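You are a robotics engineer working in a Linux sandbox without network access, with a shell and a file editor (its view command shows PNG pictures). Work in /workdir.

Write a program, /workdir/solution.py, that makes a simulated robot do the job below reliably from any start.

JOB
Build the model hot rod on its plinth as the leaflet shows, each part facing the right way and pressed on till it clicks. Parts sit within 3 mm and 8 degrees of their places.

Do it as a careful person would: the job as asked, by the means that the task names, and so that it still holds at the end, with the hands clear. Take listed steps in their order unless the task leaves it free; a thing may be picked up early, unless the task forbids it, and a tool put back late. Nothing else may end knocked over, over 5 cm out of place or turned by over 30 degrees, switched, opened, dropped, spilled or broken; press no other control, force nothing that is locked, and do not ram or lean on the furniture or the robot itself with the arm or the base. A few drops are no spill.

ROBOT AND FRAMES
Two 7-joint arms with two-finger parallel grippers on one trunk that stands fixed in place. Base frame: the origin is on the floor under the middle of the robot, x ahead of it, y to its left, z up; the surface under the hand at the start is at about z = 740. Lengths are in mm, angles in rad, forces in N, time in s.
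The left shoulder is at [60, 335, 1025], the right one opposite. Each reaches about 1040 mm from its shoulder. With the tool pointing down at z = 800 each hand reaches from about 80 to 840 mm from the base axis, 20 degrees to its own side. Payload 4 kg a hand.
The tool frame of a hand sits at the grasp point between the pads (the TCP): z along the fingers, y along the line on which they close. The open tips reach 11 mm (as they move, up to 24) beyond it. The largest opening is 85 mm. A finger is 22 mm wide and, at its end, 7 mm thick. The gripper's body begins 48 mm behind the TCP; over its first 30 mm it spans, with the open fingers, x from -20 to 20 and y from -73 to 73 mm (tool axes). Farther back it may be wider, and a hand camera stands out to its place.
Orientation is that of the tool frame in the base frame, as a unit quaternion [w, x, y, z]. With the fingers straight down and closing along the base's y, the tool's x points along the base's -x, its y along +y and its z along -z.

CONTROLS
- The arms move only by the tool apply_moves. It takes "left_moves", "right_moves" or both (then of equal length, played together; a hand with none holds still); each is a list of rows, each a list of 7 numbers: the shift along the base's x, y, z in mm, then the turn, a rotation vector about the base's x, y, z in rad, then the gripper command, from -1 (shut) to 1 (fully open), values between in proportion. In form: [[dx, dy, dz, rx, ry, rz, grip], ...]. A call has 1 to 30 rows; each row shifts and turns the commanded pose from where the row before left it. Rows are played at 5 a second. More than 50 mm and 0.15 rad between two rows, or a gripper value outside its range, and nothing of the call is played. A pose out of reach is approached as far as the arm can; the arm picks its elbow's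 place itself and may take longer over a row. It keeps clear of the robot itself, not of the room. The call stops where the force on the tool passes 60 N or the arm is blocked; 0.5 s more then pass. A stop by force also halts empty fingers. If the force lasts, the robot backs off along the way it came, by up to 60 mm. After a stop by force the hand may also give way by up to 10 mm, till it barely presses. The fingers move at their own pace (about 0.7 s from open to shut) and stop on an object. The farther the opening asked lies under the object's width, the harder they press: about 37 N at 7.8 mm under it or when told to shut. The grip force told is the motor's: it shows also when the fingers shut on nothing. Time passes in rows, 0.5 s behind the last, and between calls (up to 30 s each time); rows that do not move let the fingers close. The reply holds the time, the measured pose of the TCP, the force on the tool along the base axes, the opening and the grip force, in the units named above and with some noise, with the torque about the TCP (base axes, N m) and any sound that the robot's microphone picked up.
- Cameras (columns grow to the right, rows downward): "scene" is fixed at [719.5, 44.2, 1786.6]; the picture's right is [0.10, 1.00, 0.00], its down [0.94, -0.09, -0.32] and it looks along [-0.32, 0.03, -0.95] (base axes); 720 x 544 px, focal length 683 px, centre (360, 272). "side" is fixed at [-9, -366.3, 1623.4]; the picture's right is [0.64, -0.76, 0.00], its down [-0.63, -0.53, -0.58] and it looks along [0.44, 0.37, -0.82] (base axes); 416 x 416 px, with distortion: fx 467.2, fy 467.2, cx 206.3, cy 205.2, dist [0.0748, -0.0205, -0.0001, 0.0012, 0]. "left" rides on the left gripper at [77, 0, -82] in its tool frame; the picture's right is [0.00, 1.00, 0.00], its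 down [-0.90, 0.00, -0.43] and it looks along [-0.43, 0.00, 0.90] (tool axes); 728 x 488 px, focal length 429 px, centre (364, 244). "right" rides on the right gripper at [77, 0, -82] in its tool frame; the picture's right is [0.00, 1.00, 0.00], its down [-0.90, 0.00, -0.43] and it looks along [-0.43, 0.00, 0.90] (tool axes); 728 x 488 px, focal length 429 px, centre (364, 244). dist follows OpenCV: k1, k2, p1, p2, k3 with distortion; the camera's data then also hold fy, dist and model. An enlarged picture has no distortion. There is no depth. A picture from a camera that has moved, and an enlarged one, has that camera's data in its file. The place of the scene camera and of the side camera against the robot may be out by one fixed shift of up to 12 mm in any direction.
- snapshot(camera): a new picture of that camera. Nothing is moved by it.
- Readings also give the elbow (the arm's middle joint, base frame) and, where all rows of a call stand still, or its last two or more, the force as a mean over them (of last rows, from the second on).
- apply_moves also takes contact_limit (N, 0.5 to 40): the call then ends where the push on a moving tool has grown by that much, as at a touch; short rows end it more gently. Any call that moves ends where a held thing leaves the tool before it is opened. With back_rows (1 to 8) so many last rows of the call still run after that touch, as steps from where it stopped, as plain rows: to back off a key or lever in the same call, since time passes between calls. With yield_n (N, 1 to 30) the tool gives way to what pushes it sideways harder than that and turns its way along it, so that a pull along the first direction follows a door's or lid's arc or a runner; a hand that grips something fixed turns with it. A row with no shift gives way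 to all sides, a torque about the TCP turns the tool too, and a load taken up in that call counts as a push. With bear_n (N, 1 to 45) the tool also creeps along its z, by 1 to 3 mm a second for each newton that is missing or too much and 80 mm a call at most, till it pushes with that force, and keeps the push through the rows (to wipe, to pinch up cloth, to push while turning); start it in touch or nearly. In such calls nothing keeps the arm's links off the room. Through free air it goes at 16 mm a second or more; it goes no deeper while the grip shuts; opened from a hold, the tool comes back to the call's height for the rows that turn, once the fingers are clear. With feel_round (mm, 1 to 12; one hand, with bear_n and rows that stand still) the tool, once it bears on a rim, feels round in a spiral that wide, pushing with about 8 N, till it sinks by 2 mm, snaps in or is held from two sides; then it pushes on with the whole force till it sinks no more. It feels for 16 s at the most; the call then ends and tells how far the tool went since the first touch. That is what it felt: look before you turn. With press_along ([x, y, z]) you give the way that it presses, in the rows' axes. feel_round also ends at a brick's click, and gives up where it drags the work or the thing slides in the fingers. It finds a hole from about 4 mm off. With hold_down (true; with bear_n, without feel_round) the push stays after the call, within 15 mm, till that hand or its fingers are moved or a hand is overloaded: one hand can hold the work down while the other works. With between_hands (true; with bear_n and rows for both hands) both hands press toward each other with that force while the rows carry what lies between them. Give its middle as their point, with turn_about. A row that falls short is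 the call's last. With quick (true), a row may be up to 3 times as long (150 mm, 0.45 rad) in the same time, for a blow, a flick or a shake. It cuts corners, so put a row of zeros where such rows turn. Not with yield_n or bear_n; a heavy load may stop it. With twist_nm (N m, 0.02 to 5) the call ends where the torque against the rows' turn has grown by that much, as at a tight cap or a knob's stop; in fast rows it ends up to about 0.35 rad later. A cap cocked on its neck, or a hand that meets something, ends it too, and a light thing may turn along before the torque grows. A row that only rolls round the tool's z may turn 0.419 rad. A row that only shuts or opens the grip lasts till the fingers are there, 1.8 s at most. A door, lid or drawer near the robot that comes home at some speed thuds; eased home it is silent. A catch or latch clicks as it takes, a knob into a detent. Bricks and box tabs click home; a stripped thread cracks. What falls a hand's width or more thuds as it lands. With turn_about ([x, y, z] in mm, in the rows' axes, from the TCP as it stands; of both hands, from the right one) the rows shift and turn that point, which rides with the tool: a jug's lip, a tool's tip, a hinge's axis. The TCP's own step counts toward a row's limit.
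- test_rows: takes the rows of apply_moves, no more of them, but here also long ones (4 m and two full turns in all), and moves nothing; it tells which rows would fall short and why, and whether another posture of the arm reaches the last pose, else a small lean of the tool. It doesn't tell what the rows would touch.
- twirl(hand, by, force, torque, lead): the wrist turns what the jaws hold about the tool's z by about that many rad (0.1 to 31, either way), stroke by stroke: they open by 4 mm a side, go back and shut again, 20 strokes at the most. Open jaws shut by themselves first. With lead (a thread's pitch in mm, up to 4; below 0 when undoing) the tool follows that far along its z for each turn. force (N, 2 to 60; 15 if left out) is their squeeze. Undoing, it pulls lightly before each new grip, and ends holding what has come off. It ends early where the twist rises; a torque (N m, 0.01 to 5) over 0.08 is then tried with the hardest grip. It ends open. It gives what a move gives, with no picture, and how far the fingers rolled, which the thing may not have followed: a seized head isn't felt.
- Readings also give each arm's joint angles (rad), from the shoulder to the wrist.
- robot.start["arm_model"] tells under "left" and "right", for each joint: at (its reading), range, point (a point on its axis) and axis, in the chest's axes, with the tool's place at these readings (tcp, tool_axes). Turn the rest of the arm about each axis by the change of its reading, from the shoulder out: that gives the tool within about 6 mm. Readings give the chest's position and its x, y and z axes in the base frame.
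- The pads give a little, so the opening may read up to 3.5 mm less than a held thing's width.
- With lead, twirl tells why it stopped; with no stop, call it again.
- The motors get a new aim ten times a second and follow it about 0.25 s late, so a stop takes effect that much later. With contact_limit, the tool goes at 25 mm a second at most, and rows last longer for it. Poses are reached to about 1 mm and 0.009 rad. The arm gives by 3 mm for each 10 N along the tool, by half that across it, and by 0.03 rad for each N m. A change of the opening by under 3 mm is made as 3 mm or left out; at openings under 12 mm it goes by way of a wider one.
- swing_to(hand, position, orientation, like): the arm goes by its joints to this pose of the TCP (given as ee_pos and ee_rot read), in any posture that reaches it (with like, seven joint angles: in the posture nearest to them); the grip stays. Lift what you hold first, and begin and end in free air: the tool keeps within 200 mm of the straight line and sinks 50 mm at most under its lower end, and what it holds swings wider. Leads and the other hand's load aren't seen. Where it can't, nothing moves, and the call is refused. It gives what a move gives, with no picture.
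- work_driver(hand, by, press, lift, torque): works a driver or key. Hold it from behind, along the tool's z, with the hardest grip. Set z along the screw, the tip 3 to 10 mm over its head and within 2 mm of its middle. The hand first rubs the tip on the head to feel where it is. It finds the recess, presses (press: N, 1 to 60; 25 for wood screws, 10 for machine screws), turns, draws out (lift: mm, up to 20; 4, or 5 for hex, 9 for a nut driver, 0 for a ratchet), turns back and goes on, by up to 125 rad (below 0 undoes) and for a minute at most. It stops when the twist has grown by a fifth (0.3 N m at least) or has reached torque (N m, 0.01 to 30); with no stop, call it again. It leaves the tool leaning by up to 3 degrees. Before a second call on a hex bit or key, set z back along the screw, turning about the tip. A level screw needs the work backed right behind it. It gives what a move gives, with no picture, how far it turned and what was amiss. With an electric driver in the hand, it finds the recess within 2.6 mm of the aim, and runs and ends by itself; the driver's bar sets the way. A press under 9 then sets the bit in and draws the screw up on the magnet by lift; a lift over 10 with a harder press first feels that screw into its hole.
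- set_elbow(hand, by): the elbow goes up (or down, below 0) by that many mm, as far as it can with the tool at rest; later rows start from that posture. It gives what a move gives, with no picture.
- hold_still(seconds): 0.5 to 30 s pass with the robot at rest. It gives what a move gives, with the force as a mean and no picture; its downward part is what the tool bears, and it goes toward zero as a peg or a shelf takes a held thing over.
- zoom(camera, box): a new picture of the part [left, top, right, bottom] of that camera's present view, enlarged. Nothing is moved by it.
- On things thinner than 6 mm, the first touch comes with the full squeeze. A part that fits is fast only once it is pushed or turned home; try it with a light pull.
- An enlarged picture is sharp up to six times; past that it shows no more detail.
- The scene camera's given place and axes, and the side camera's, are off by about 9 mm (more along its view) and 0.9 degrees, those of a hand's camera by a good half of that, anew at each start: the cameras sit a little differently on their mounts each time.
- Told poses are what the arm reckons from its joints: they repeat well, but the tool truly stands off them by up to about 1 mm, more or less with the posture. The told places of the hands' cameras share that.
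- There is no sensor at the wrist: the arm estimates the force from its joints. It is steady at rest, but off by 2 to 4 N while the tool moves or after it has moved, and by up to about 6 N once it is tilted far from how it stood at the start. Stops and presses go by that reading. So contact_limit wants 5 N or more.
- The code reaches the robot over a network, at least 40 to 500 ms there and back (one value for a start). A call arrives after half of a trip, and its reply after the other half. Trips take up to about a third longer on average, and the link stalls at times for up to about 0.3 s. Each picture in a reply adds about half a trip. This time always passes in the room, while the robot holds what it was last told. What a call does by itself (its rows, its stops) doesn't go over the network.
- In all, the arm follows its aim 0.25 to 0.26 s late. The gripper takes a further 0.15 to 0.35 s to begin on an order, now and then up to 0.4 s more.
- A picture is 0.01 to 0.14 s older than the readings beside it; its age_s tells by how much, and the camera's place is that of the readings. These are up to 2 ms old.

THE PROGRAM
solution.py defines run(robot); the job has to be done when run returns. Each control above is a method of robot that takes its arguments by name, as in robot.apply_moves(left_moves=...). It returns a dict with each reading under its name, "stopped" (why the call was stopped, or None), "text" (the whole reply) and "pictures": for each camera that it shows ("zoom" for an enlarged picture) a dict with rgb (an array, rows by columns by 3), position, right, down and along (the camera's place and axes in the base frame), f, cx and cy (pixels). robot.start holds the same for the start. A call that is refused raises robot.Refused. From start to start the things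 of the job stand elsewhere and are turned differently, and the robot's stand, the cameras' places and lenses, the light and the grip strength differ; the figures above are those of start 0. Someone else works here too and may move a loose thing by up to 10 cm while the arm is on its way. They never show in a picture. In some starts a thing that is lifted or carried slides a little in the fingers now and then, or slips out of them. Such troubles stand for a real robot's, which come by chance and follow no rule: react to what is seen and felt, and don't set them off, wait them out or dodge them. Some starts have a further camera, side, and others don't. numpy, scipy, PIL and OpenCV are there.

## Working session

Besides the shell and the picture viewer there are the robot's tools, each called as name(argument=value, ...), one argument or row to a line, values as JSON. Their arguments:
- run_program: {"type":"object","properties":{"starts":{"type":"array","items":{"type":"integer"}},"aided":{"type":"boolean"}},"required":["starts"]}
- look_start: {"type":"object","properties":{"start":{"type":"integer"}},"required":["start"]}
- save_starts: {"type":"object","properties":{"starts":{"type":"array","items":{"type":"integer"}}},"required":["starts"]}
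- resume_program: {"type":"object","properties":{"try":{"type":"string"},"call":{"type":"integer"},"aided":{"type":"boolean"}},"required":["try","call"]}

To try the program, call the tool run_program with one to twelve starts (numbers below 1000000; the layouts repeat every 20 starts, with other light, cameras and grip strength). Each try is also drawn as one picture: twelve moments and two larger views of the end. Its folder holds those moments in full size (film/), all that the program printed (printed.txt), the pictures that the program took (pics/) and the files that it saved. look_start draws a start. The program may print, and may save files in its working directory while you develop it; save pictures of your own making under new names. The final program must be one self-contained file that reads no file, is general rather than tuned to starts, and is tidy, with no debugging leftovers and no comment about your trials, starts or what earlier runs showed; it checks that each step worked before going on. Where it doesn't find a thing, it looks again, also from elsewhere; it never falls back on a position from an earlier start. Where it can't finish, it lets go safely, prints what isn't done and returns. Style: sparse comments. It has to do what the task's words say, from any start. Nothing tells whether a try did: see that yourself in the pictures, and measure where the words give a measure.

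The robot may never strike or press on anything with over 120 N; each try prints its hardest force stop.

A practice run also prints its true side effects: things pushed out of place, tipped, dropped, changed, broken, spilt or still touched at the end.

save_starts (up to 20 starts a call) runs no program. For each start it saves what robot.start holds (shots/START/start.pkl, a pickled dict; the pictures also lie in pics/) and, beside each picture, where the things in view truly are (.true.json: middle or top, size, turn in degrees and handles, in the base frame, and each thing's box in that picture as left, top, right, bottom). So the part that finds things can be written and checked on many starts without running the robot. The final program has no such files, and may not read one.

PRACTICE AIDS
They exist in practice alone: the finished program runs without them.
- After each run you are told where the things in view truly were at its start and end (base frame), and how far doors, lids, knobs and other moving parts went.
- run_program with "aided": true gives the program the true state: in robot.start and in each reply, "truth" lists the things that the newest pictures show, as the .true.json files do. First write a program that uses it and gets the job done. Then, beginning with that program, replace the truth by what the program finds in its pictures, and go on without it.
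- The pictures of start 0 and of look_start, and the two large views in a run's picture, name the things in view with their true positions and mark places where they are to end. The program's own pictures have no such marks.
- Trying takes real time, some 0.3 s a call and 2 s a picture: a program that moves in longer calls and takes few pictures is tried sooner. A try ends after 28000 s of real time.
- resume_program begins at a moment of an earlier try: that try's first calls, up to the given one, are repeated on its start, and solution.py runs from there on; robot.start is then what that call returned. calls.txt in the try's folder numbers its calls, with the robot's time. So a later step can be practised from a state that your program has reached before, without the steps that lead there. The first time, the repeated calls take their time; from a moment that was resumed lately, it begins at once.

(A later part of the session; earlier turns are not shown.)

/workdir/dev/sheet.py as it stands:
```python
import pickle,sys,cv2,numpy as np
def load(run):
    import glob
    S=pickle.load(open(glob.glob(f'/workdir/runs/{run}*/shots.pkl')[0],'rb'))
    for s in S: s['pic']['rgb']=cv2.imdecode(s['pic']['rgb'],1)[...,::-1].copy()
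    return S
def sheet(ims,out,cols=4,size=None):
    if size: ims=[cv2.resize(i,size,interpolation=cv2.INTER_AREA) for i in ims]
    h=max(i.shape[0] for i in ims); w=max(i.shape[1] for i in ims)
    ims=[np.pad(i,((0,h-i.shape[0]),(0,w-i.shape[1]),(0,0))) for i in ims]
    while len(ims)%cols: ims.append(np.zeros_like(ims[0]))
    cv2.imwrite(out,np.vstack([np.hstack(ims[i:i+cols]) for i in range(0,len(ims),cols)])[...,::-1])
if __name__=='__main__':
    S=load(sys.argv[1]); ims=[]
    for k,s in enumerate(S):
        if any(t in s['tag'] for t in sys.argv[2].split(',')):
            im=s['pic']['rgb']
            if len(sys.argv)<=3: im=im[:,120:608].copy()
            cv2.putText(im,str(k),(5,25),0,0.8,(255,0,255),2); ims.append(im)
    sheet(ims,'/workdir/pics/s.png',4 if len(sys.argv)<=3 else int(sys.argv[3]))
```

```bash
cd /workdir && cat src/h_grasps.py src/h_kcell.py src/i_survey.py
```

```text
# ---------------------------------------------------------------- ways to hold a part

HALF_ROLL = pose(R=turn(np.pi * Z))
STEEPEST, REGRASP, SPARE, ROOMY = 1.26, 4.0, 9, 12.0


def pinches(shape, axis):
    """Sound pinches along an axis, each as (tool pose on the part, width, middle of contact, its spread)."""
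    u = across(axis)
    steps = np.arange(-np.ceil(shape.radius), shape.radius) + 0.5
    cells = (steps[:, None, None] * u + steps[:, None] * np.cross(axis, u)).reshape(-1, 3)
    cells += shape.centre - axis * (shape.centre @ axis)
    low, high = shape.spans(cells, axis)
    cells, low, high = (values[low < high] for values in (cells, low, high))
    found = []
    for angle in np.arange(48) * np.pi / 24:
        R = frame(turn(angle * axis) @ u, axis)
        x, _, z = (cells @ R).T
        sides = np.arange(-8, 9) * 4.0 + (x.min() + x.max()) / 2
        sides, tips = (v.reshape(-1, 1) for v in np.meshgrid(sides, np.arange(z.min() + 5, z.max() + 8, 2.5)))

        def faces(side_margin, tip_margin):
            under = (abs(x - sides) < 11 + side_margin) & (z < tips + tip_margin)
            return np.where(under, low, 99).min(1), np.where(under, high, -99).max(1)

        (bottom, top), (outer_bottom, outer_top) = faces(-2, -4), faces(1.5, 1.5)
        contact = (abs(x - sides) < 11) & (z < tips) & (low < bottom[:, None] + 0.6) & (high > top[:, None] - 0.6)
        sound = (outer_top - top < 0.15) & (bottom - outer_bottom < 0.15) & (contact.sum(1) > 5)
        sound &= ~((abs(x - sides) < 20) & (z < tips - 40)).any(1) & (top - bottom < 76)
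        for k in np.flatnonzero(sound):
            width, level, touched = top[k] - bottom[k], (top[k] + bottom[k]) / 2, cells[contact[k]]
            found.append((pose(R @ (sides[k, 0], level, tips[k, 0] - tip_reach(width)), R), width,
                          touched.mean(0) + level * axis, np.sqrt(touched.var(0).sum())))
    return found


def tilt_of(tools):
    return np.arccos(np.clip(-tools[..., 2, 2], -1, 1))


@lru_cache(None)
def swept_hand(width):
    """The space that the gripper needs to close on a thing of this width, and points on its surface."""
    opening = min(width + SPARE, 85)
    pad = box(11, (width / 2, opening / 2 + 7.5), (tip_reach(opening) - 37.5, tip_reach(width)))
    solid = Solid([pad, pad * [1, -1, 1]] + gripper(opening).pieces[2:])
    fine, coarse = solid.surface(3.0)[0], solid.surface(9.0)[0]
    return solid, np.vstack([fine[fine[:, 2] > -40], coarse[coarse[:, 2] <= -40], *solid.pieces[:2]])


def tightest(tool, width, things):
    """The least room between the gripper and the things, with a point and its distance that prove it."""
    solid, points = swept_hand(round(width))
    points = apply(tool, points)
    found = (ROOMY, np.zeros(3), ROOMY)
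    for shape, T in things:
        local = apply(inverse(T), points)
        near = np.flatnonzero(((local > shape.low - ROOMY) & (local < shape.high + ROOMY)).all(1))
        if not len(near):
            continue
        apart = shape.distance(local[near])
        if shape in (MAT, RACK):
            apart = np.where(apart > 1.2, 3 * apart, apart)
        if apart.min() < found[0]:
            found = (apart.min(), points[near[apart.argmin()]], max(apart.min(), 0))
        if shape not in (MAT, RACK) and apart.min() < found[0] + 4:
            theirs = apply(T, shape.edge_points)
            apart = solid.distance(apply(inverse(tool), theirs))
            if apart.min() < found[0]:
                found = (apart.min(), theirs[apart.argmin()], 0)
    return found


def floor_cost(tools, width, floor):
    """What speaks against each of these tool poses over a floor of this height."""
    solid = swept_hand(round(width))[0]
    tilt, room = tilt_of(tools), (tools[:, 2, :3] @ solid.outermost.T).min(1) + tools[:, 2, 3] - floor
    return np.where((tilt < STEEPEST) & (room > 1.2), tilt ** 2 + 2 / np.maximum(room, 1), np.inf)


def room_cost(room):
    return np.where(room > 1.2, 5 / np.maximum(room, 1), np.inf)


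def resting(shape, R):
    """The pose of a shape, so turned, that touches the floor under the origin."""
    return pose(-R @ shape.centre * [1, 1, 0] - Z * (shape.corners @ R[2]).min(), R)


class Grasps:
    """All pinches on a kind of part, what speaks against each, and how they turn it over on the table."""

    def __init__(self, kind):
        found = [pinch for axis in kind.pinch_axes for pinch in pinches(kind.shape, axis)]
        found += [(G @ HALF_ROLL, *rest) for G, *rest in found]
        self.tools, self.widths, middles, spreads = (np.array(v) for v in zip(*found))
        self.by_width = [(w, np.flatnonzero(self.widths.round() == w)) for w in np.unique(self.widths.round())]
        self.family = np.unique(self.tools[:, :3, :3].round(3) + 0.0, axis=0, return_inverse=True)[1].ravel()
        on_pad = np.einsum('nji,nj->ni', self.tools[:, :3, :3], middles - self.tools[:, :3, 3])
        self.costs = (5 / (np.minimum(spreads, 7) + 0.5) + 8 / (tip_reach(self.widths) - on_pad[:, 2] + 2).clip(0, 14)
                      + 0.06 * abs(on_pad[:, 0]) + 0.03 * np.linalg.norm(middles - kind.shape.centre, axis=1))
        axes = self.tools[:, :3, 1]
        lever = np.linalg.norm(np.cross(middles * [1, 1, 0], axes), axis=1)
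        self.push_costs = np.where(abs(axes[:, 2]) < 0.3, 0.4 * lever / (spreads + 1), np.inf)
        faces = [face for face in resting_faces(kind.shape) if face[1] > 0.11] + [(X, 0)] * kind.round
        self.rests = [resting(kind.shape, frame(up, across(up)).T) for up, _ in faces]
        self.releases = [(k, T, 0.3 / (topple + 0.1)) for k, (T, (_, topple)) in enumerate(zip(self.rests, faces))]
        for k, (up, topple) in enumerate(faces):
            self.releases += [(k, resting(kind.shape, self.rests[k][:3, :3] @ turn(lean * axis)), 0.3 / topple + 2)
                              for axis in kind.pinch_axes if abs(axis @ up) < 0.25 and topple > 0.25
                              for lean in min(0.26, 0.55 * topple) * np.array([1, -1])]
        on_rests = np.array([self.floor_costs(T, 0) for T in self.rests]) + self.costs
        letting_go = np.array([self.floor_costs(T, 0) + cost + REGRASP for _, T, cost in self.releases])
        direct = self.mount_costs(pose(R=turn(-np.pi / 2 * Y) if kind.round else np.eye(3)))
        self.to_go = np.full(len(self.rests), 99.0)
        for _ in range(5):
            self.onward = letting_go + self.to_go[[k for k, _, _ in self.releases], None]
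            totals = on_rests + np.minimum(direct, self.onward.min(0))
            self.to_go, self.next = totals.min(1), totals.argmin(1)

    def floor_costs(self, T, floor):
        costs = np.empty(len(self.tools))
        for width, k in self.by_width:
            costs[k] = floor_cost(T @ self.tools[k], width, floor)
        return costs

    def mount_costs(self, T):
        tilt = tilt_of(T @ self.tools)
        return np.where(tilt < 0.9, 25 * tilt ** 2 + self.push_costs, np.inf)


class Rooms:
    """Upper bounds on the room that each grasp has at one pose of the part, made exact on demand."""

    def __init__(self, grasps, T, things, wanted):
        self.grasps, self.tools, self.things = grasps, T @ grasps.tools, things
        self.bounds = np.where(wanted, ROOMY, 0)
        self.exact = ~wanted

    def settle(self, k):
        """Works out grasp k, and what follows for the others; tells whether that was known already."""
        if self.exact[k]:
            return True
        room, point, apart = tightest(self.tools[k], self.grasps.widths[k], self.things)
        for width, j in self.grasps.by_width:
            j = j[(self.bounds[j] > max(apart, 1.2)) & ~self.exact[j]]
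            if len(j):
                local = np.einsum('nji,nj->ni', self.tools[j, :3, :3], point - self.tools[j, :3, 3])
                self.bounds[j] = np.minimum(self.bounds[j], swept_hand(round(width))[0].distance(local).clip(0) + apart)
        self.bounds[k], self.exact[k] = room, True
        return False


class Kind:
    """A kind of part; twins are the turns about its socket that leave it as it is."""

    def __init__(self, name, side, model, pinch_axes, twins=(0,)):
        self.name, self.side, self.pinch_axes = name, side, pinch_axes
        self.shape = Shape(*model)
        self.twins = [pose(R=turn(a * Z)) for a in twins]
        self.round = len(twins) > 2

    @cached_property
    def templates(self):
        return Templates(self.shape)

    @cached_property
    def grasps(self):
        return Grasps(self)

    @cached_property
    def turns(self):
        ups = [turn(a * Y) @ Z for a in np.linspace(0, np.pi, 17)] if self.round else sphere_points(250)
        return upright_on(ups, 36)

    def same(self, A, B, distance=3.0, angle=0.3):
        return any(np.less(gap(A @ twin, B, self.shape.centre), (distance, angle)).all() for twin in self.twins)


SPINS, HALF_TURNS = np.arange(24) * np.pi / 12, (0, np.pi)
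NARROW = Kind('narrow wheel', 'left', wheel_model(20.0, 12.0), [Y], SPINS)
WIDE = Kind('wide wheel', 'right', wheel_model(24.9, 22.0), [Y], SPINS)
ENGINE = Kind('engine block', 'left', engine_model(), [X, Y])
BLOWER = Kind('blower', 'left', blower_model(), [X, Y, Z])
SCOOP = Kind('air scoop', 'left', scoop_model(), [X, Y, Z])
RADIATOR = Kind('radiator', 'left', radiator_model(), [X, Y])
LAMPS = Kind('headlamp bar', 'left', lamps_model(), [X, Y, Z])
EXHAUST = Kind('exhaust', 'left', exhaust_model(), [X, Y])
BODY = Kind('body', 'right', body_model(), [X, Y])
SEAT = Kind('seat', 'right', seat_model(), [turn(0.05 * Y) @ X, Y, Z])
COLUMN = Kind('steering column', 'right', column_model(), [X, Y])
WINDSCREEN = Kind('windscreen', 'right', windscreen_model(), [X, Y])
ROLL_BAR = Kind('roll bar', 'right', roll_bar_model(), [X, Y], HALF_TURNS)
TANK = Kind('tank', 'right', tank_model(), [X, Y], HALF_TURNS)
EASIEST_FIRST = [BODY, ENGINE, SCOOP, RADIATOR, TANK, ROLL_BAR, WIDE, NARROW, EXHAUST, SEAT, BLOWER, WINDSCREEN,
                 LAMPS, COLUMN]

ENGINE_TOP, BLOWER_TOP, FLOOR, DASH = DECK + 29.9, DECK + 29.9 + 14.7, DECK + 8.7, DECK + 30.4
LEAFLET = [(kind, pose((x, side * y, z), frame(side * Y, side * X)))
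           for kind, (x, y, z) in ((NARROW, FRONT_AXLE), (WIDE, REAR_AXLE)) for side in (1, -1)] + [
    (ENGINE, pose((-48, 0, DECK))),
    (EXHAUST, pose((-48, -31, DECK))), (EXHAUST, pose((-48, 31, DECK)) @ HALF_ROLL),
    (BLOWER, pose((-48, 0, ENGINE_TOP))), (SCOOP, pose((-48, 0, BLOWER_TOP))),
    (LAMPS, pose((-104, 0, DECK))), (RADIATOR, pose((-87, 0, DECK))),
    (BODY, pose((26, 0, DECK))),
    (COLUMN, pose((10, -12.6, FLOOR))), (SEAT, pose((41.4, -12.6, FLOOR))), (SEAT, pose((41.4, 12.6, FLOOR))),
    (WINDSCREEN, pose((-6, 0, DASH))),
    (TANK, pose((97, 0, DECK))), (ROLL_BAR, pose((73, 0, DECK)))]


# ---------------------------------------------------------------- the work cell

CLUTTER = 75
CAR_ZONE = Solid([box(135, 62, (0, 118))])
STAND_ZONE = Shape([('any', np.vstack([box((-3, 400), 212, (0, 8)), box((153, 400), 212, (260, 270))]))], step=10)
ANY_STAND = Solid([box((530, 1100), (-450, 550), (TABLE, TABLE + 275))])


class Part:
    """A loose part; its pose is None while it is not known."""

    def __init__(self, kind):
        self.kind, self.T, self.last_seen, self.sure = kind, None, None, False

    @property
    def centre(self):
        return apply(self.T, self.kind.shape.centre)


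class Cell:
    """The robot, and what is known of the things on the table."""

    def __init__(self, robot):
        self.robot, self.reading, self.sounds = robot, robot.start, []
        self.hands = {name: Hand(self, name) for name in HANDS}
        self.plinth = self.stand = None
        self.mats, self.boards = {}, []
        self.parts = [Part(kind) for kind, _ in LEAFLET]
        self.built, self.car = [(CHASSIS, np.eye(4))], CHASSIS

    def call(self, control, **arguments):
        self.reading = getattr(self.robot, control)(**arguments)
        if self.reading.get('heard'):
            self.sounds.append(str(self.reading['heard']))
        return self.reading

    def room(self, points, clutter=CLUTTER):
        """Distance from the space that the things on the table may take up."""
        zones = [(ANY_STAND, np.eye(4)) if self.stand is None else (STAND_ZONE, self.stand)]
        if len(self.built) > 5:
            zones.append((CAR_ZONE, self.plinth))
        flat = points.reshape(-1, 3)
        apart = [flat[:, 2] - TABLE - clutter] + [zone.distance(apply(inverse(T), flat)) for zone, T in zones]
        return np.min(apart, 0).reshape(points.shape[:-1])

    def loose(self, without=None):
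        return [(part.kind.shape, part.T) for part in self.parts if part.T is not None and part is not without]

    def fixtures(self):
        return [(STAND_ZONE, self.stand)] + [(shape, self.plinth @ place) for shape, place in self.built]

    def things(self, without=None):
        return self.boards + self.fixtures() + self.loose(without)

    def floor_at(self, point, margin=25):
        """The height of the floor at a point, counting the boards that reach well beyond it."""
        on_board = any((abs(apply(inverse(T), point)[:2]) < shape.high[:2] - margin).all() for shape, T in self.boards)
        return TABLE + BOARD * on_board

    def add_to_car(self, part, place):
        self.parts.remove(part)
        self.built.append((part.kind.shape, place))
        self.car = Assembly(self.built)


# ---------------------------------------------------------------- getting to know the table

def slanted(tilt, bearing):
    """The direction that leans from straight down by tilt toward the bearing."""
    return np.array([np.sin(tilt) * np.cos(bearing), np.sin(tilt) * np.sin(bearing), -np.cos(tilt)])


def overview(cell, by):
    views = []
    for hand in cell.hands.values():
        for x, y, direction in ((540, 60, (0.5, -0.2 * hand.side, -1)), (450, 310, (0.35, 0, -1))):
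            if hand.go_view(np.array([x, 40 + y * hand.side, TABLE]) + by, direction, 480):
                views.append(hand.look())
    return views


def find_roughly(cell):
    """Looks for the plinth and the leaflet's stand behind it, from further places if need be."""
    views = [hand.look(settle=False) for hand in cell.hands.values()]
    for by in ((0, 0, 0), (-90, 0, 0), (60, 0, 30)):
        views += overview(cell, by)
        guesses = sweep(views, CHASSIS, (480, 40), (240, 330), np.arange(0, 360, 4), 4)
        support, plinth = best_of((rough_support(views, CHASSIS, T), T) for T in guesses)
        guesses = sweep(views, STAND, plinth[:2, 3] + (190, 0), (130, 200), np.arange(-24, 25, 3), 4)
        stand_support, stand = best_of((rough_support(views, STAND, T), T) for T in guesses)
        note('rough', support, stand_support)
        if support > 0.42 and stand_support > 0.3:
            break
    if support < 0.38:
        raise Trouble('the plinth is not to be seen')
    cell.plinth, cell.stand = plinth, stand
    grid = table_grid(plinth[:2, 3], (120, 400), 10)
    for hand in cell.hands.values():
        hand.wood = np.median(np.vstack([on_grid(view, view.softened, grid, TABLE)[on_grid(view, view.free, grid, TABLE) > 0]
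                                         for view in views if view.hand is hand]), axis=0)
    return views


def calibrate_cameras(cell, views):
    close, middle = [], apply(cell.plinth, (0, 0, 45))
    for hand in list(cell.hands.values())[::-1]:
        hand.other.park()
        for yaw, tilt, height in ((0, 0.15, 190), (1.4, 0, 105), (0, -0.2, 110), (-1.4, 0, 180)):
            axes = [turn(-tilt * Y) @ turn((yaw + a) * Z) @ DOWN for a in (0, 0.3, -0.3)]
            if hand.go_any([pose(middle - R @ (77 - 0.38 * (height + 82), 0, height), R) for R in axes]):
                close.append(hand.look(middle, 110, tiles=2))
    plinth = best_of((rough_support(close, CHASSIS, T), T) for T in (cell.plinth, cell.plinth @ HALF_ROLL))[1]
    cell.plinth = calibrate(close + [v for v in views if share_shown(v, CHASSIS, plinth) > 0.7], plinth)[0]
    for view in views:
        view.T = view.told @ view.hand.correction
    cell.stand = best_fit(views, STAND, [cell.stand])[1]


def find_board(cell, views, shape, middle, half, degrees):
    views = [view.behind([(STAND, cell.stand), (CHASSIS, cell.plinth)] + cell.boards) for view in views]
    support, T = best_fit(views, shape, sweep(views, shape, middle, half, degrees, 3))
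    note('board', support, T)
    return T if support > 0.2 else None


def look_over(hand, point, radius, distance, count=4):
    """Enlarged views of a patch of the table from several sides."""
    hand.other.park()
    views = []
    for tilt, bearing in ((0.5, 1.3), (0.5, 0), (0.5, -1.3), (0.1, np.pi), (0.45, 0.65), (0.45, -0.65), (0.2, 0)):
        if len(views) < count and hand.go_view(point, slanted(tilt, bearing * hand.side), distance):
            views.append(hand.look(point, radius, tiles=2 if radius > 100 else 1))
    if not views:
        raise NoWay(f'the {hand.name} camera cannot get over {point.round()}')
    return views


def take_stock(cell, views, middle, half, wanted):
    """Checks the parts that should lie in a patch of the table, and searches it for those wanted that are missing."""
    views = [view.behind([(STAND_ZONE, cell.stand), (cell.car, cell.plinth)]) for view in views]
    for part in cell.parts:
        if part.T is not None and (abs(part.centre[:2] - middle) < half).all():
            shape, others = part.kind.shape, [view.behind(cell.loose(part)) for view in views]
            if sum(share_shown(view, shape, part.T) for view in others) > 1.5:
                T = fit(others, shape, part.T)
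                part.last_seen, part.T = part.centre, T if judge(others, shape, T)[1] > 0.22 else None
    missing = [part for part in cell.parts if part.T is None and wanted(part) and part not in (
        hand.held for hand in cell.hands.values())]
    floors = [TABLE, TABLE + BOARD]
    if (abs(cell.plinth[:2, 3] - middle) < np.add(half, 60)).all() and any(part.last_seen is not None for part in missing):
        floors += [TABLE + 15.6, TABLE + DECK + 4]
    views = [view.behind(cell.loose()) for view in views]
    for kind, T in search_patch(views, [part.kind for part in missing], middle, half, floors):
        part = next(part for part in missing if part.kind is kind and part.T is None)
        part.T, part.sure = T, False
        note('found', kind.name, T)


def survey(cell):
    wide = find_roughly(cell)
    calibrate_cameras(cell, wide)
    for hand in cell.hands.values():
        likely, degrees = cell.plinth[:2, 3] + (20, 290 * hand.side), np.arange(-9, 10, 3)
        mat = find_board(cell, wide, MAT, likely, (130, 150), degrees)
        middle = (likely if mat is None else mat[:2, 3]) + (-30, 0)
        views = look_over(hand, np.r_[middle, TABLE + 15], 230, 470)
        mat = cell.mats[hand.name] = find_board(cell, views + wide, MAT, middle + (30, 0), (90, 90), degrees)
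        if mat is None:
            raise Trouble(f'the {hand.name} mat is not to be seen')
        cell.boards.append((MAT, mat))
        rack = find_board(cell, views + wide, RACK, mat[:2, 3] + (-175, 0), (60, 130), np.arange(-36, 37, 4))
        cell.boards += [] if rack is None else [(RACK, rack)]
        take_stock(cell, views, mat[:2, 3] + (-30, 0), (190, 180), lambda part: part.kind.side == hand.name)


def search_for(cell, part):
    """Looks for a missing part where it was last, and then all over the table."""
    sides = sorted(cell.mats, key=lambda name: name != part.kind.side)
    mats = [cell.mats[name][:2, 3] + (-30, 0) for name in sides]
    patches = [] if part.last_seen is None else [(part.last_seen[:2], 130)]
    patches += [(mats[0], 200), (cell.plinth[:2, 3] + (-40, 0), 200), (mats[1], 200)]
    patches += [(mats[0] + (x, y), 150) for x in (-110, 130) for y in (-130, 130)]
    for middle, half in patches:
        hand = cell.hands['left' if middle[1] > cell.plinth[1, 3] else 'right']
        try:
            views = look_over(hand, np.r_[middle, TABLE + 15], half + 10, 170 + 1.5 * half)
        except NoWay:
            continue
        take_stock(cell, views, middle, (half, half), lambda other: other.last_seen is not None or other is part)
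        if part.T is not None:
            return
    raise Lost(f'the {part.kind.name} is nowhere to be seen')


def level(T):
    return pose((*T[:2, 3], TABLE), frame(Z, T[:3, 1]))


def refit_car(cell, views, reaches, play):
    """Takes the car's pose afresh from these pictures, and tells how well they bear it out."""
    T = fit(views, cell.car, cell.plinth, reaches, springs((play, play, 1.5), (0.004, 0.004, play / 100)),
            level(cell.plinth), starts=8)
    support = firm(*edge_support(views, cell.car, T))
    note('car', support, apply(inverse(cell.plinth), T[:3, 3]))
    if support > 0.27:
        cell.plinth = T
    return support > 0.27


def search_for_car(cell, hand):
    views = look_over(hand, cell.plinth[:3, 3] + 30 * Z, 230, 470, count=3)
    views = [view.behind([(STAND_ZONE, cell.stand)]) for view in views]
    guesses = sweep(views, CHASSIS, cell.plinth[:2, 3], (130, 130), np.arange(0, 360, 4), 4)
    support, T = best_fit(views, cell.car, [cell.plinth] + guesses + [T @ HALF_ROLL for T in guesses])
    if support < 0.25:
        raise Trouble('the car is not to be seen')
    cell.plinth = T
```

```bash
cd /workdir && cat src/j_plan.py src/k_work.py dev/dev.py dev/lib.py dev/x1.py; tail -5 runs/012_start0/calls.txt; ls runs/012_start0
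```

```text
# ---------------------------------------------------------------- planning

def spun(kind, T):
    """The poses to try for a part: a wheel's spin is free, and its x axis is best upward."""
    if not kind.round:
        return [T]
    axle = T[:3, 2]
    T = pose(T[:3, 3], frame(axle, np.cross(axle, Z) if abs(axle[2]) < 0.999 else Y))
    return [T] if abs(axle[2]) < 0.5 else [T @ twin for twin in kind.twins[::4]]


def strains(hand, grasps, T, costs, backs):
    """What the arm has against each grasp on a part at T, going by the best one of each orientation."""
    order = np.argsort(costs)[:np.isfinite(costs).sum()]
    families, first = np.unique(grasps.family[order], return_index=True)
    found = np.full(grasps.family.max() + 1, np.inf)
    if len(order):
        tools = T @ grasps.tools[order[first]]
        found[families] = 0.6 * hand.access(tools, backs(tools))[2]
    return found[grasps.family]


def along_tool(tools):
    return -40 * tools[..., :3, 2]


def free_spots(cell, hand, part, count=7):
    """Places on and beside the hand's mat with most room for the part, and what speaks against each."""
    radius = part.kind.shape.radius
    on_mat = table_grid((0, 0), (MAT.high[:2] - radius) // 15 * 15, 15).reshape(-1, 2)
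    beside = table_grid((0, hand.side * (MAT.high[1] + radius + 20)), (60, 0), 20).reshape(-1, 2)
    spots = apply(cell.mats[hand.name], [(*xy, BOARD) for xy in on_mat] + [(*xy, 0) for xy in beside])
    spots[:, 2] = [TABLE + BOARD] * len(on_mat) + [TABLE] * len(beside)
    others = np.vstack([apply(T, shape.edge_points[::3]) for shape, T in cell.fixtures() + cell.loose(part)])
    free = cKDTree(others[:, :2]).query(spots[:, :2])[0] - radius
    costs = np.where(free > 8, 40 / np.clip(free, 8, 70), np.inf) + 0.3 * (spots[:, 2] == TABLE)
    found = []
    while len(found) < count and np.isfinite(costs.min()):
        found.append((spots[costs.argmin()], costs.min()))
        costs[np.linalg.norm(spots - found[-1][0], axis=1) < 35] = np.inf
    return found


def find_spot(cell, hand, part, grip, width, release):
    """Where to let the part go so that it can be taken up well again: its pose then and at rest, and a posture."""
    grasps, things = part.kind.grasps, cell.things(part)
    rest, T, _ = grasps.releases[release]
    again, again_width = grasps.rests[rest] @ grasps.tools[grasps.next[rest]], grasps.widths[grasps.next[rest]]
    options = [(pose(spot, turn(a * np.pi / 6 * Z)), cost) for spot, cost in free_spots(cell, hand, part) for a in range(12)]
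    if not options:
        return None
    places, costs = (np.array(v) for v in zip(*options))
    high, _, strain = hand.access(places @ T @ grip, 20 * Z)
    costs = costs + 0.6 * strain
    k = np.flatnonzero(np.isfinite(costs))
    if len(k):
        costs[k] += 0.6 * hand.access(places[k] @ again, along_tool(places[k] @ again))[2]
    best, least = None, np.inf
    for k in np.argsort(costs):
        if costs[k] + 2 * room_cost(ROOMY) >= least:
            break
        cost = costs[k] + room_cost(tightest(places[k] @ T @ grip, width, things)[0])
        cost += room_cost(tightest(places[k] @ again, again_width, things)[0])
        if cost < least:
            best, least = (places[k] @ T, places[k] @ grasps.rests[rest], high[k]), cost
    return best


def plan_pick(cell, hand, part, place, things):
    """The best grasp: the tool's pose, the width, and the way to let go on the table (None: onto the car)."""
    grasps, plans = part.kind.grasps, []
    for T in spun(part.kind, part.T):
        pick = grasps.costs + grasps.floor_costs(T, cell.floor_at(part.centre))
        pick += strains(hand, grasps, T, pick, along_tool)
        M = T if place is None else cell.plinth @ place
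        mount = np.where(np.isfinite(pick) & (place is not None), grasps.mount_costs(M), np.inf)
        mount += strains(hand, grasps, M, mount + grasps.costs, lambda _: 25 * M[:3, 2])
        at_pick, at_mount = Rooms(grasps, T, things, np.isfinite(pick)), Rooms(grasps, M, things, np.isfinite(mount))
        onward, spot_searches = grasps.onward + 3, 0
        elsewhere = onward.min(0)
        while spot_searches < 8:
            direct = mount + room_cost(at_mount.bounds)
            total = pick + room_cost(at_pick.bounds) + np.minimum(direct, elsewhere)
            k = total.argmin()
            if not np.isfinite(total[k]):
                break
            if not at_pick.settle(k) or (direct[k] <= elsewhere[k] and not at_mount.settle(k)):
                continue
            release = None if direct[k] <= elsewhere[k] else onward[:, k].argmin()
            if release is None or find_spot(cell, hand, part, grasps.tools[k], grasps.widths[k], release):
                plans.append((total[k], T, T @ grasps.tools[k], grasps.widths[k], release))
                break
            onward[release, grasps.family == grasps.family[k]] = np.inf
            elsewhere, spot_searches = onward.min(0), spot_searches + 1
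    if not plans:
        raise Hemmed(f'no way to take the {part.kind.name}')
    cost, part.T, *plan = min(plans, key=lambda found: found[0])
    note('plan', part.kind.name, hand.name, cost, 'up', part.T[2, :3], 'tilt', np.degrees(tilt_of(plan[0])), 'w', plan[1],
         'room', tightest(plan[0], plan[1], things)[0], None if plan[2] is None else grasps.releases[plan[2]][1][2, :3])
    return plan


def plan_hold_down(cell, worker, tool, entry):
    """How the other hand can press the chassis down near the work: both arms' postures, and its tool's pose."""
    helper, things = worker.other, cell.things(worker.held)
    high, low, strain = worker.access(tool[None], entry[:3, 3] - tool[:3, 3])
    if not np.isfinite(strain[0]):
        raise NoWay('the axle is out of reach')
    theirs = np.vstack([high, low, (high + low) / 2])
    centres, radii = worker.spheres(theirs)
    work_x, local, options = apply(inverse(cell.plinth), tool[:3, 3])[0], hand_spheres(0), []
    leans = [np.zeros(3)] + [turn(a * np.pi / 4 * Z) @ X * lean for lean in (0.3, 0.55, 0.8) for a in range(8)]
    for (x, z), lean, roll in itertools.product(HOLD_DOWN_SPOTS, leans, range(4)):
        R = cell.plinth[:3, :3] @ turn(lean) @ turn(roll * np.pi / 2 * Z) @ DOWN
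        tips = box(11, 7.5, (tip_reach(0),) * 2) @ R.T
        T = pose(apply(cell.plinth, (x, 0, z)) - tips[tips[:, 2] < tips[:, 2].min() + 0.5].mean(0), R)
        apart = np.linalg.norm(apply(T, local[:, :3])[:, None, None] - centres, axis=3) - radii - local[:, 3, None, None]
        if apart.min() > 10:
            options.append((abs(x - work_x) / 20 + 2 * lean @ lean + 10 / min(apart.min(), 30), T))
    options.sort(key=lambda option: option[0])
    for first in range(0, len(options), 80):
        costs, tools = (np.array(v) for v in zip(*options[first:first + 80]))
        postures, _, strain = helper.access(tools, 20 * Z, theirs)
        for k in np.argsort(costs + 0.4 * strain)[:np.isfinite(strain).sum()]:
            if tightest(shifted(tools[k], 4 * Z), 0, things)[0] > 1.5:
                note('hold down', costs[k], strain[k], apply(inverse(cell.plinth), tools[k][:3, 3]), np.degrees(tilt_of(tools[k])))
                return high[0], postures[k], tools[k]
    raise NoWay('no way to hold the plinth')


# ---------------------------------------------------------------- handling the parts

def examine(cell, hand, part, tool):
    """Takes the part's pose afresh from two places over the coming grasp."""
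    kind, views = part.kind, []
    hover = hand.T
    for side in (1, -1):
        hand.move(hand.above([hover @ pose((-15, 40 * side, 0))])[0])
        views.append(hand.look(part.centre, kind.shape.radius + 14).behind(cell.fixtures() + cell.loose(part)))
    floors = [TABLE, TABLE + BOARD, apply(part.T, kind.shape.corners)[:, 2].min()]
    found = sightings(views, kind, [part.centre[:2]], floors, [part.T])
    favour = 1.12 if part.sure else 1.03
    _, quality, T = max(found, key=lambda f: f[0] * (favour if kind.same(f[2], part.T, 8, 0.5) else 1))
    note('examine', kind.name, quality, gap(T, part.T, kind.shape.centre), [round(f[0]) for f in found], show=(views, kind.shape, T))
    part.last_seen = part.centre
    if quality < 0.3:
        part.T = None
        raise Trouble(f'the {kind.name} is not where it was')
    part.T = T


def take(cell, hand, part, place):
    """Picks the part up; gives the way to let it go on the table, or None if it can go onto the car."""
    hand.other.park()
    looked = None
    for _ in range(4):
        tool, width, release = plan_pick(cell, hand, part, place, cell.things(part))
        if looked is not None and np.less(gap(looked, tool), (25, 0.3)).all():
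            break
        high, _, strain = hand.access(tool[None], along_tool(tool))
        if not np.isfinite(strain[0]):
            raise NoWay(f'the {part.kind.name} is out of reach')
        hand.travel(high[0])
        hand.command = 85
        examine(cell, hand, part, tool)
        looked = tool
    else:
        raise Trouble(f'the pictures of the {part.kind.name} disagree')
    near = shifted(tool, 0.7 * along_tool(tool))
    hand.command = min(max(width + SPARE, 15), 85)
    hand.glide(hand.above([shifted(tool, along_tool(tool))])[0])
    hand.glide(near, touch=10)
    hand.move(near)
    hand.glide(tool, touch=8)
    hold = inverse(hand.T) @ part.T
    hand.set_opening(0)
    note('grip', hand.opening, width, cell.reading[hand.name + '_grip_force'], hand.force)
    part.last_seen, part.T = part.centre, None
    if not width - 5.5 < hand.opening < width + 3 or hand.opening < 1.5:
        hand.set_opening(min(max(width, hand.opening) + SPARE, 85))
        part.T, part.sure = hand.T @ hold, False
        raise Trouble(f'the {part.kind.name} is not in the grip')
    hand.held, hand.hold, hand.width = part, hold, width
    hand.glide(shifted(hand.T, 25 * Z))
    hand.glide(hand.above([hand.T])[0])
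    return release


def check_hold(hand):
    """Finds how the part sits in the fingers now."""
    shape, T, R = hand.held.kind.shape, hand.T @ hand.hold, hand.T[:3, :3]
    if hand.opening < max(hand.width - 8, 1.5):
        raise Trouble(f'the {hand.held.kind.name} has slipped out')
    views = [hand.look(apply(T, shape.centre), shape.radius + 10)]
    free_spin = 0.0 if hand.held.kind.round else 1.0
    snug, loose = springs((0.8, 0.6, 0.8), (0.03, 0.04, 0.03), R), springs((6, 1, 6), (0.05, 0.01 + 0.3 * free_spin, 0.05), R)
    found = [fit(views, shape, T, (2, 1, 0.6), snug), fit(views, shape, T, (5, 2, 1, 0.6), loose, starts=60)]
    supports = [edge_support(views, shape, found[0])[0], edge_support(views, shape, found[1])[0] - 0.03]
    if max(supports) < 0.45:
        for dx, dz, angle in itertools.product((-6, 0, 6), (-5, 0, 5, 10), (-0.7, -0.35, 0, 0.35, 0.7)):
            start = nudged(T, np.r_[R @ (dx, 0, dz), angle * R[:, 1]], apply(hand.T, 10 * Z))
            found.append(fit(views, shape, start, (4, 2, 1), loose, every=2))
            supports.append(edge_support(views, shape, found[-1])[0] - 0.06)
    best = found[np.argmax(supports)]
    note('hold', supports[:2], max(supports), (apply(best, shape.centre) - apply(T, shape.centre)) @ R,
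         np.degrees(turn_vector(best[:3, :3] @ T[:3, :3].T)) @ R, show=(views, shape, best))
    if max(supports) < 0.3:
        raise Trouble(f'the {hand.held.kind.name} is not to be made out in the grip')
    hand.hold = inverse(hand.T) @ best


def let_go(hand, T):
    """Opens the fingers, leaving the part at T, and rises into free air."""
    part = hand.held
    hand.set_opening(min(max(hand.opening, hand.width) + SPARE - 1, 85))
    hand.held, part.T, part.last_seen = None, T, apply(T, part.kind.shape.centre)
    hand.move(shifted(hand.T, along_tool(hand.T)))
    hand.move(hand.above([hand.T])[0])


def put_down(cell, hand, release=None):
    """Sets the held part down in a free spot, in the way given if its hold allows that."""
    part, grasps = hand.held, hand.held.kind.grasps
    for _ in range(3):
        grip = inverse(hand.hold)
        costs = np.array([floor_cost((T @ grip)[None], hand.width - 1, -0.8)[0] + cost + grasps.to_go[rest] - 5 * (k == release)
                          for k, (rest, T, cost) in enumerate(grasps.releases)])
        spots = (find_spot(cell, hand, part, grip, hand.width, k) for k in np.argsort(costs)[:np.isfinite(costs).sum()])
        spot = next((spot for spot in spots if spot), None)
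        if spot is None:
            raise NoWay(f'no place for the {part.kind.name}')
        T, at_rest, posture = spot
        hand.travel(posture)
        check_hold(hand)
        tool = T @ inverse(hand.hold)
        if np.less(gap(tool, T @ grip), (2, 0.06)).all():
            break
    hand.glide(shifted(tool, 6 * Z), touch=10)
    hand.move(shifted(tool, 3 * Z))
    reply = hand.shift(-7 * Z, step=1.0, contact_limit=5)
    note('down', hand.T[:3, 3] - tool[:3, 3], hand.force, reply['stopped'])
    hand.shift(1.5 * Z)
    let_go(hand, at_rest)
    part.sure = True


import pickle as _pk, time as _time, os as _os
_REC=[]; _IMS=[]; _T0=_time.time(); _CELL=[None]; _N=[0]
def _fmt(x):
    if isinstance(x,np.ndarray) and x.shape==(4,4): return str(x[:3,3].round(1))+str(np.degrees(turn_vector(x[:3,:3])).round(0))
    if isinstance(x,np.ndarray): return str(x.round(2) if abs(x).max()<3 else x.round(1))
    if isinstance(x,(list,tuple)): return '('+' '.join(map(_fmt,x))+')'
    if isinstance(x,(float,np.floating)): return '%.2f'%x
    return str(x)
def note(*a,show=None):
    c=_CELL[0]; line=' '.join(map(_fmt,a))
    with open('log.txt','a') as f: f.write('%d t%.0f r%.0f v%d '%(_N[0],c.reading['time_s'] if c else 0,_time.time()-_T0,len(_REC))+line+'\n')
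    if show is not None:
        with open('fits.pkl','ab') as f: _pk.dump((a[0],[v.number for v in show[0]],next((k.name for k in EASIEST_FIRST if k.shape is show[1]),'car'),show[2],line),f)
_look=Hand.look
def _rec_look(self,*a,**k):
    v=_look(self,*a,**k); R=v.told[:3,:3]; c=self.cell
    r=dict(tag='',hand=self.name,tool=v.tool,opening=self.opening,corr=self.correction.copy(),time=c.reading['time_s'],wood=self.wood,other=(self.other.T,self.other.opening),
        held=(self.held.kind.name if self.held else None,self.hold),plinth=c.plinth,built=len(c.built),
        pic=dict(rgb=cv2.imencode('.jpg',v.rgb[...,::-1],[1,95])[1],position=v.told[:3,3],right=R[:,0],down=R[:,1],along=R[:,2],f=v.f,cx=v.middle[0]+.5,cy=v.middle[1]+.5))
    with open('views.pkl','ab') as f: _pk.dump(r,f)
    v.number=len(_REC); _REC.append(0)
    return v
Hand.look=_rec_look
class _Counting:
    def __init__(s,r,start=None): s._r=r; s.start=start or r.start; s.Refused=r.Refused
    def __getattr__(s,n):
        f=getattr(s._r,n)
        def g(**k):
            _N[0]+=1
            r=f(**k)
            if r.get('stopped') or r.get('heard'): note('   !',n,str(r.get('stopped'))[:150],r.get('heard') or '')
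            return r
        return g
def _state(c):
    st={k:v for k,v in c.robot.start.items() if k!='pictures'}
    st['pictures']={h:dict(c.robot.start['pictures'][h],rgb=np.zeros_like(c.robot.start['pictures'][h]['rgb'])) for h in HANDS}
    return dict(start=st,n=_N[0],plinth=c.plinth,stand=c.stand,mats=c.mats,boards=[(s is MAT,T) for s,T in c.boards],built=len(c.built),
        parts=[(EASIEST_FIRST.index(p.kind),p.T,p.last_seen,p.sure) for p in c.parts],
        hands={n:(h.correction,h.wood,h.command,c.parts.index(h.held) if h.held else None,h.hold,getattr(h,'width',0)) for n,h in c.hands.items()},reading={k:v for k,v in c.reading.items() if k!='pictures'})
def checkpoint(c,name):
    _pk.dump(_state(c),open(f'state_{name}.pkl','wb')); note('== checkpoint',name)
def restore(robot,path):
    S=_pk.load(open(path,'rb')); now=robot.start
    c=Cell(_Counting(robot,S['start'])); c.reading=now or S['reading']; _N[0]=S['n']; _CELL[0]=c
    c.plinth,c.stand,c.mats=S['plinth'],S['stand'],S['mats']; c.boards=[(MAT if m else RACK,T) for m,T in S['boards']]
    c.built+=[(k.shape,T) for k,T in LEAFLET[:S['built']-1]]; c.car=Assembly(c.built); c.parts=[]
    for k,T,seen,sure in S['parts']:
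        p=Part(EASIEST_FIRST[k]); p.T,p.last_seen,p.sure=T,seen,sure; c.parts.append(p)
    for n,(corr,wood,cmd,held,hold,w) in S['hands'].items():
        h=c.hands[n]; h.correction,h.wood,h.command,h.hold,h.width=corr,wood,cmd,hold,w; h.held=None if held is None else c.parts[held]
    return c
def fresh(robot):
    c=_CELL[0]=Cell(_Counting(robot)); return c
import sys,glob,pickle,os,time,json
sys.path.insert(0,'/workdir/dev')
from sheet import load,sheet
for _f in sorted(glob.glob('/workdir/src/*.py')): exec(compile(open(_f).read(),_f,'exec'))
def note(*a,show=None): print(*[round(x,2) if isinstance(x,float) else x for x in a])
np.set_printoptions(precision=2,suppress=True,linewidth=200)
def overlay(view,items,crop=None,size=None,label='',flip=False):
    im=(255*(view.rgb/255.)**0.8).astype('u1')
    pts=[]
    for shape,T in items:
        k=visible_edges(view,shape,T); P=apply(T,shape.edge_points[k]); t=shape.tangents[k]@T[:3,:3].T*shape.lengths[k,None]*0.3
        pts.append((view.project(P-t)[0],view.project(P+t)[0]))
    s=1; o=np.zeros(2)
    if crop is not None:
        uv=view.project(np.vstack([apply(T,sh.corners) for sh,T in items]))[0]; c=(uv.min(0)+uv.max(0))/2; r=(uv.max(0)-uv.min(0)).max()/2*crop
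        s=size/2/r; o=c-r
        im=cv2.warpAffine(im,np.array([[s,0,-o[0]*s],[0,s,-o[1]*s]]),(size,size),flags=cv2.INTER_LINEAR)
    for A,B in pts:
        for a,b in zip((A-o)*s*16,(B-o)*s*16): cv2.line(im,tuple(a.astype(int).tolist()),tuple(b.astype(int).tolist()),(0,255,60),1,cv2.LINE_AA,4)
    if flip: im=im[::-1,::-1].copy()
    cv2.putText(im,label,(4,16),0,0.5,(255,0,255),1,cv2.LINE_AA)
    return im
def yawpose(p,deg): return pose(p,turn(Z*np.radians(deg)))
class H_:
    def __init__(s,name): s.name=name; s.correction=np.eye(4); s.wood=np.array([127.,100,76])
def loadv(run,tags=None):
    S=load(run); hands={h:H_(h) for h in HANDS}; out=[]
    for k,s in enumerate(S):
        if tags and not any(s['tag'].startswith(t) for t in tags): continue
        im=s['pic']['rgb']
        if im.shape[1]>800: s['pic']['rgb']=stitched([[im[:488,:728],im[:488,728:]],[im[488:,:728],im[488:,728:]]])
        v=View(s['pic'],s['corr']); v.hand=hands[s['hand']]; v.tool=s['tool']; v.tag=s['tag']; v.number=k; v.rec=s
        v.blockers=[(fingers(round(s['opening'])),s['tool'])]; out.append(v)
    return out,hands
def pp(T): return str(T[:3,3].round(1))+str(np.degrees(turn_vector(T[:3,:3])).round(2))
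def ortho(v,T,O,U,V,ur,vr,k=8,grid=5,label=''):
    u=np.arange(ur[0],ur[1],1/k); w=np.arange(vr[1],vr[0],-1/k)
    P=np.array(O,float)+u[None,:,None]*np.array(U,float)+w[:,None,None]*np.array(V,float)
    im=sample(v.rgb,v.project(apply(T,P))[0]); im=(255*(im/255.)**0.8).astype('u1'); g=im.copy()
    for a in np.arange(np.ceil(ur[0]/grid)*grid,ur[1],grid):
        x=int(round((a-ur[0])*k)); cv2.line(g,(x,0),(x,9999),(0,255,255),1)
    for a in np.arange(np.ceil(vr[0]/grid)*grid,vr[1],grid):
        y=int(round((vr[1]-a)*k)); cv2.line(g,(0,y),(9999,y),(0,255,255),1)
    im=cv2.addWeighted(im,0.7,g,0.3,0)
    for a in np.arange(np.ceil(ur[0]/grid/2)*grid*2,ur[1],grid*2): cv2.putText(im,f'{a:.0f}',(int((a-ur[0])*k)-8,12),0,0.4,(255,255,0),1)
    for a in np.arange(np.ceil(vr[0]/grid/2)*grid*2,vr[1],grid*2): cv2.putText(im,f'{a:.0f}',(0,int((vr[1]-a)*k)+4),0,0.4,(255,255,0),1)
    cv2.putText(im,label,(30,im.shape[0]-6),0,0.5,(255,0,255),1)
    return im
class Cc: pass
def scene(st):
    """calibrated mat views of a start, by side, and the layout"""
    f=f'/workdir/dev/scene{st}.pkl'
    run={6:'010',0:'010'}.get(st,RUNS.get(st,'011'))+f'_start{st}'
    V,H=loadv(run)
    if not os.path.exists(f):
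        views=V[:6]; c=Cc()
        g=sweep(views, CHASSIS, (480, 40), (240, 330), np.arange(0, 360, 4), 4); T=best_of((rough_support(views,CHASSIS,T),T) for T in g)[1]
        g=sweep(views, STAND, T[:2, 3] + (190, 0), (130, 200), np.arange(-24, 25, 3), 4); S=best_of((rough_support(views,STAND,T),T) for T in g)[1]
        c.plinth=calibrate([v for v in V[6:] if v.tag!='mat' and v.size[0]>800],T)[0]
        for v in V: v.T=v.told@v.hand.correction
        c.stand=best_fit(views,STAND,[S])[1]; c.boards=[]
        for side in (1,-1):
            M=find_board(c,views,MAT,c.plinth[:2,3]+(20,290*side),(130,150),np.arange(-9,10,3))
            vs=[v for v in V if v.tag=='mat' and (v.hand.name=='left')==(side>0)]
            if edge_support(vs,MAT,M)[1]>1000: M=best_fit(vs,MAT,[M])[1]
            c.boards.append((MAT,M))
            c.boards.append((RACK,find_board(c,vs+views,RACK,M[:2,3]+(-175,0),(60,130),np.arange(-36,37,4))))
        pickle.dump(dict(plinth=c.plinth,stand=c.stand,boards=[T for _,T in c.boards],corr={h:H[h].correction for h in H}),open(f,'wb'))
    L=pickle.load(open(f,'rb')); c=Cc(); c.plinth,c.stand=L['plinth'],L['stand']; c.boards=list(zip((MAT,RACK,MAT,RACK),L['boards'])); c.parts=[]
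    for v in V: v.T=v.told@L['corr'][v.hand.name]
    c.views={h:[v for v in V if v.tag=='mat' and v.hand.name==h] for h in HANDS}; c.mats=dict(zip(HANDS,L['boards'][::2]))
    for h in HANDS:
        g=table_grid(c.plinth[:2,3],(120,400),10); px=[on_grid(v,v.softened,g,TABLE)[on_grid(v,v.free,g,TABLE)>0] for v in V[:6] if v.hand.name==h]
        H[h].wood=np.median(np.vstack(px),0)
    c.truth={}
    for j in glob.glob(f'/workdir/shots/{st%20}/pics/*.true.json'):
        for t in json.load(open(j))['things']: c.truth[(t['name'],tuple(t['centre']))]=t
    c.truth=list(c.truth.values())
    return c
RUNS={}
def run(robot):
    c=fresh(robot); survey(c); checkpoint(c,'s'); print([p.kind.name for p in c.parts if p.T is None])
    h=c.hands['left']; kind,place=LEAFLET[0]; part=next(p for p in c.parts if p.kind is kind)
    print(take(c,h,part,place)); check_hold(h); checkpoint(c,'w')
132 228.9 s apply_moves
133 229.7 s apply_moves
134 230.8 s apply_moves
135 231.9 s hold_still
136 232.1 s zoom
calls.txt
film
film.png
fits.pkl
log.txt
pics
printed.txt
solution.py
state_s.pkl
state_w.pkl
views.pkl
```

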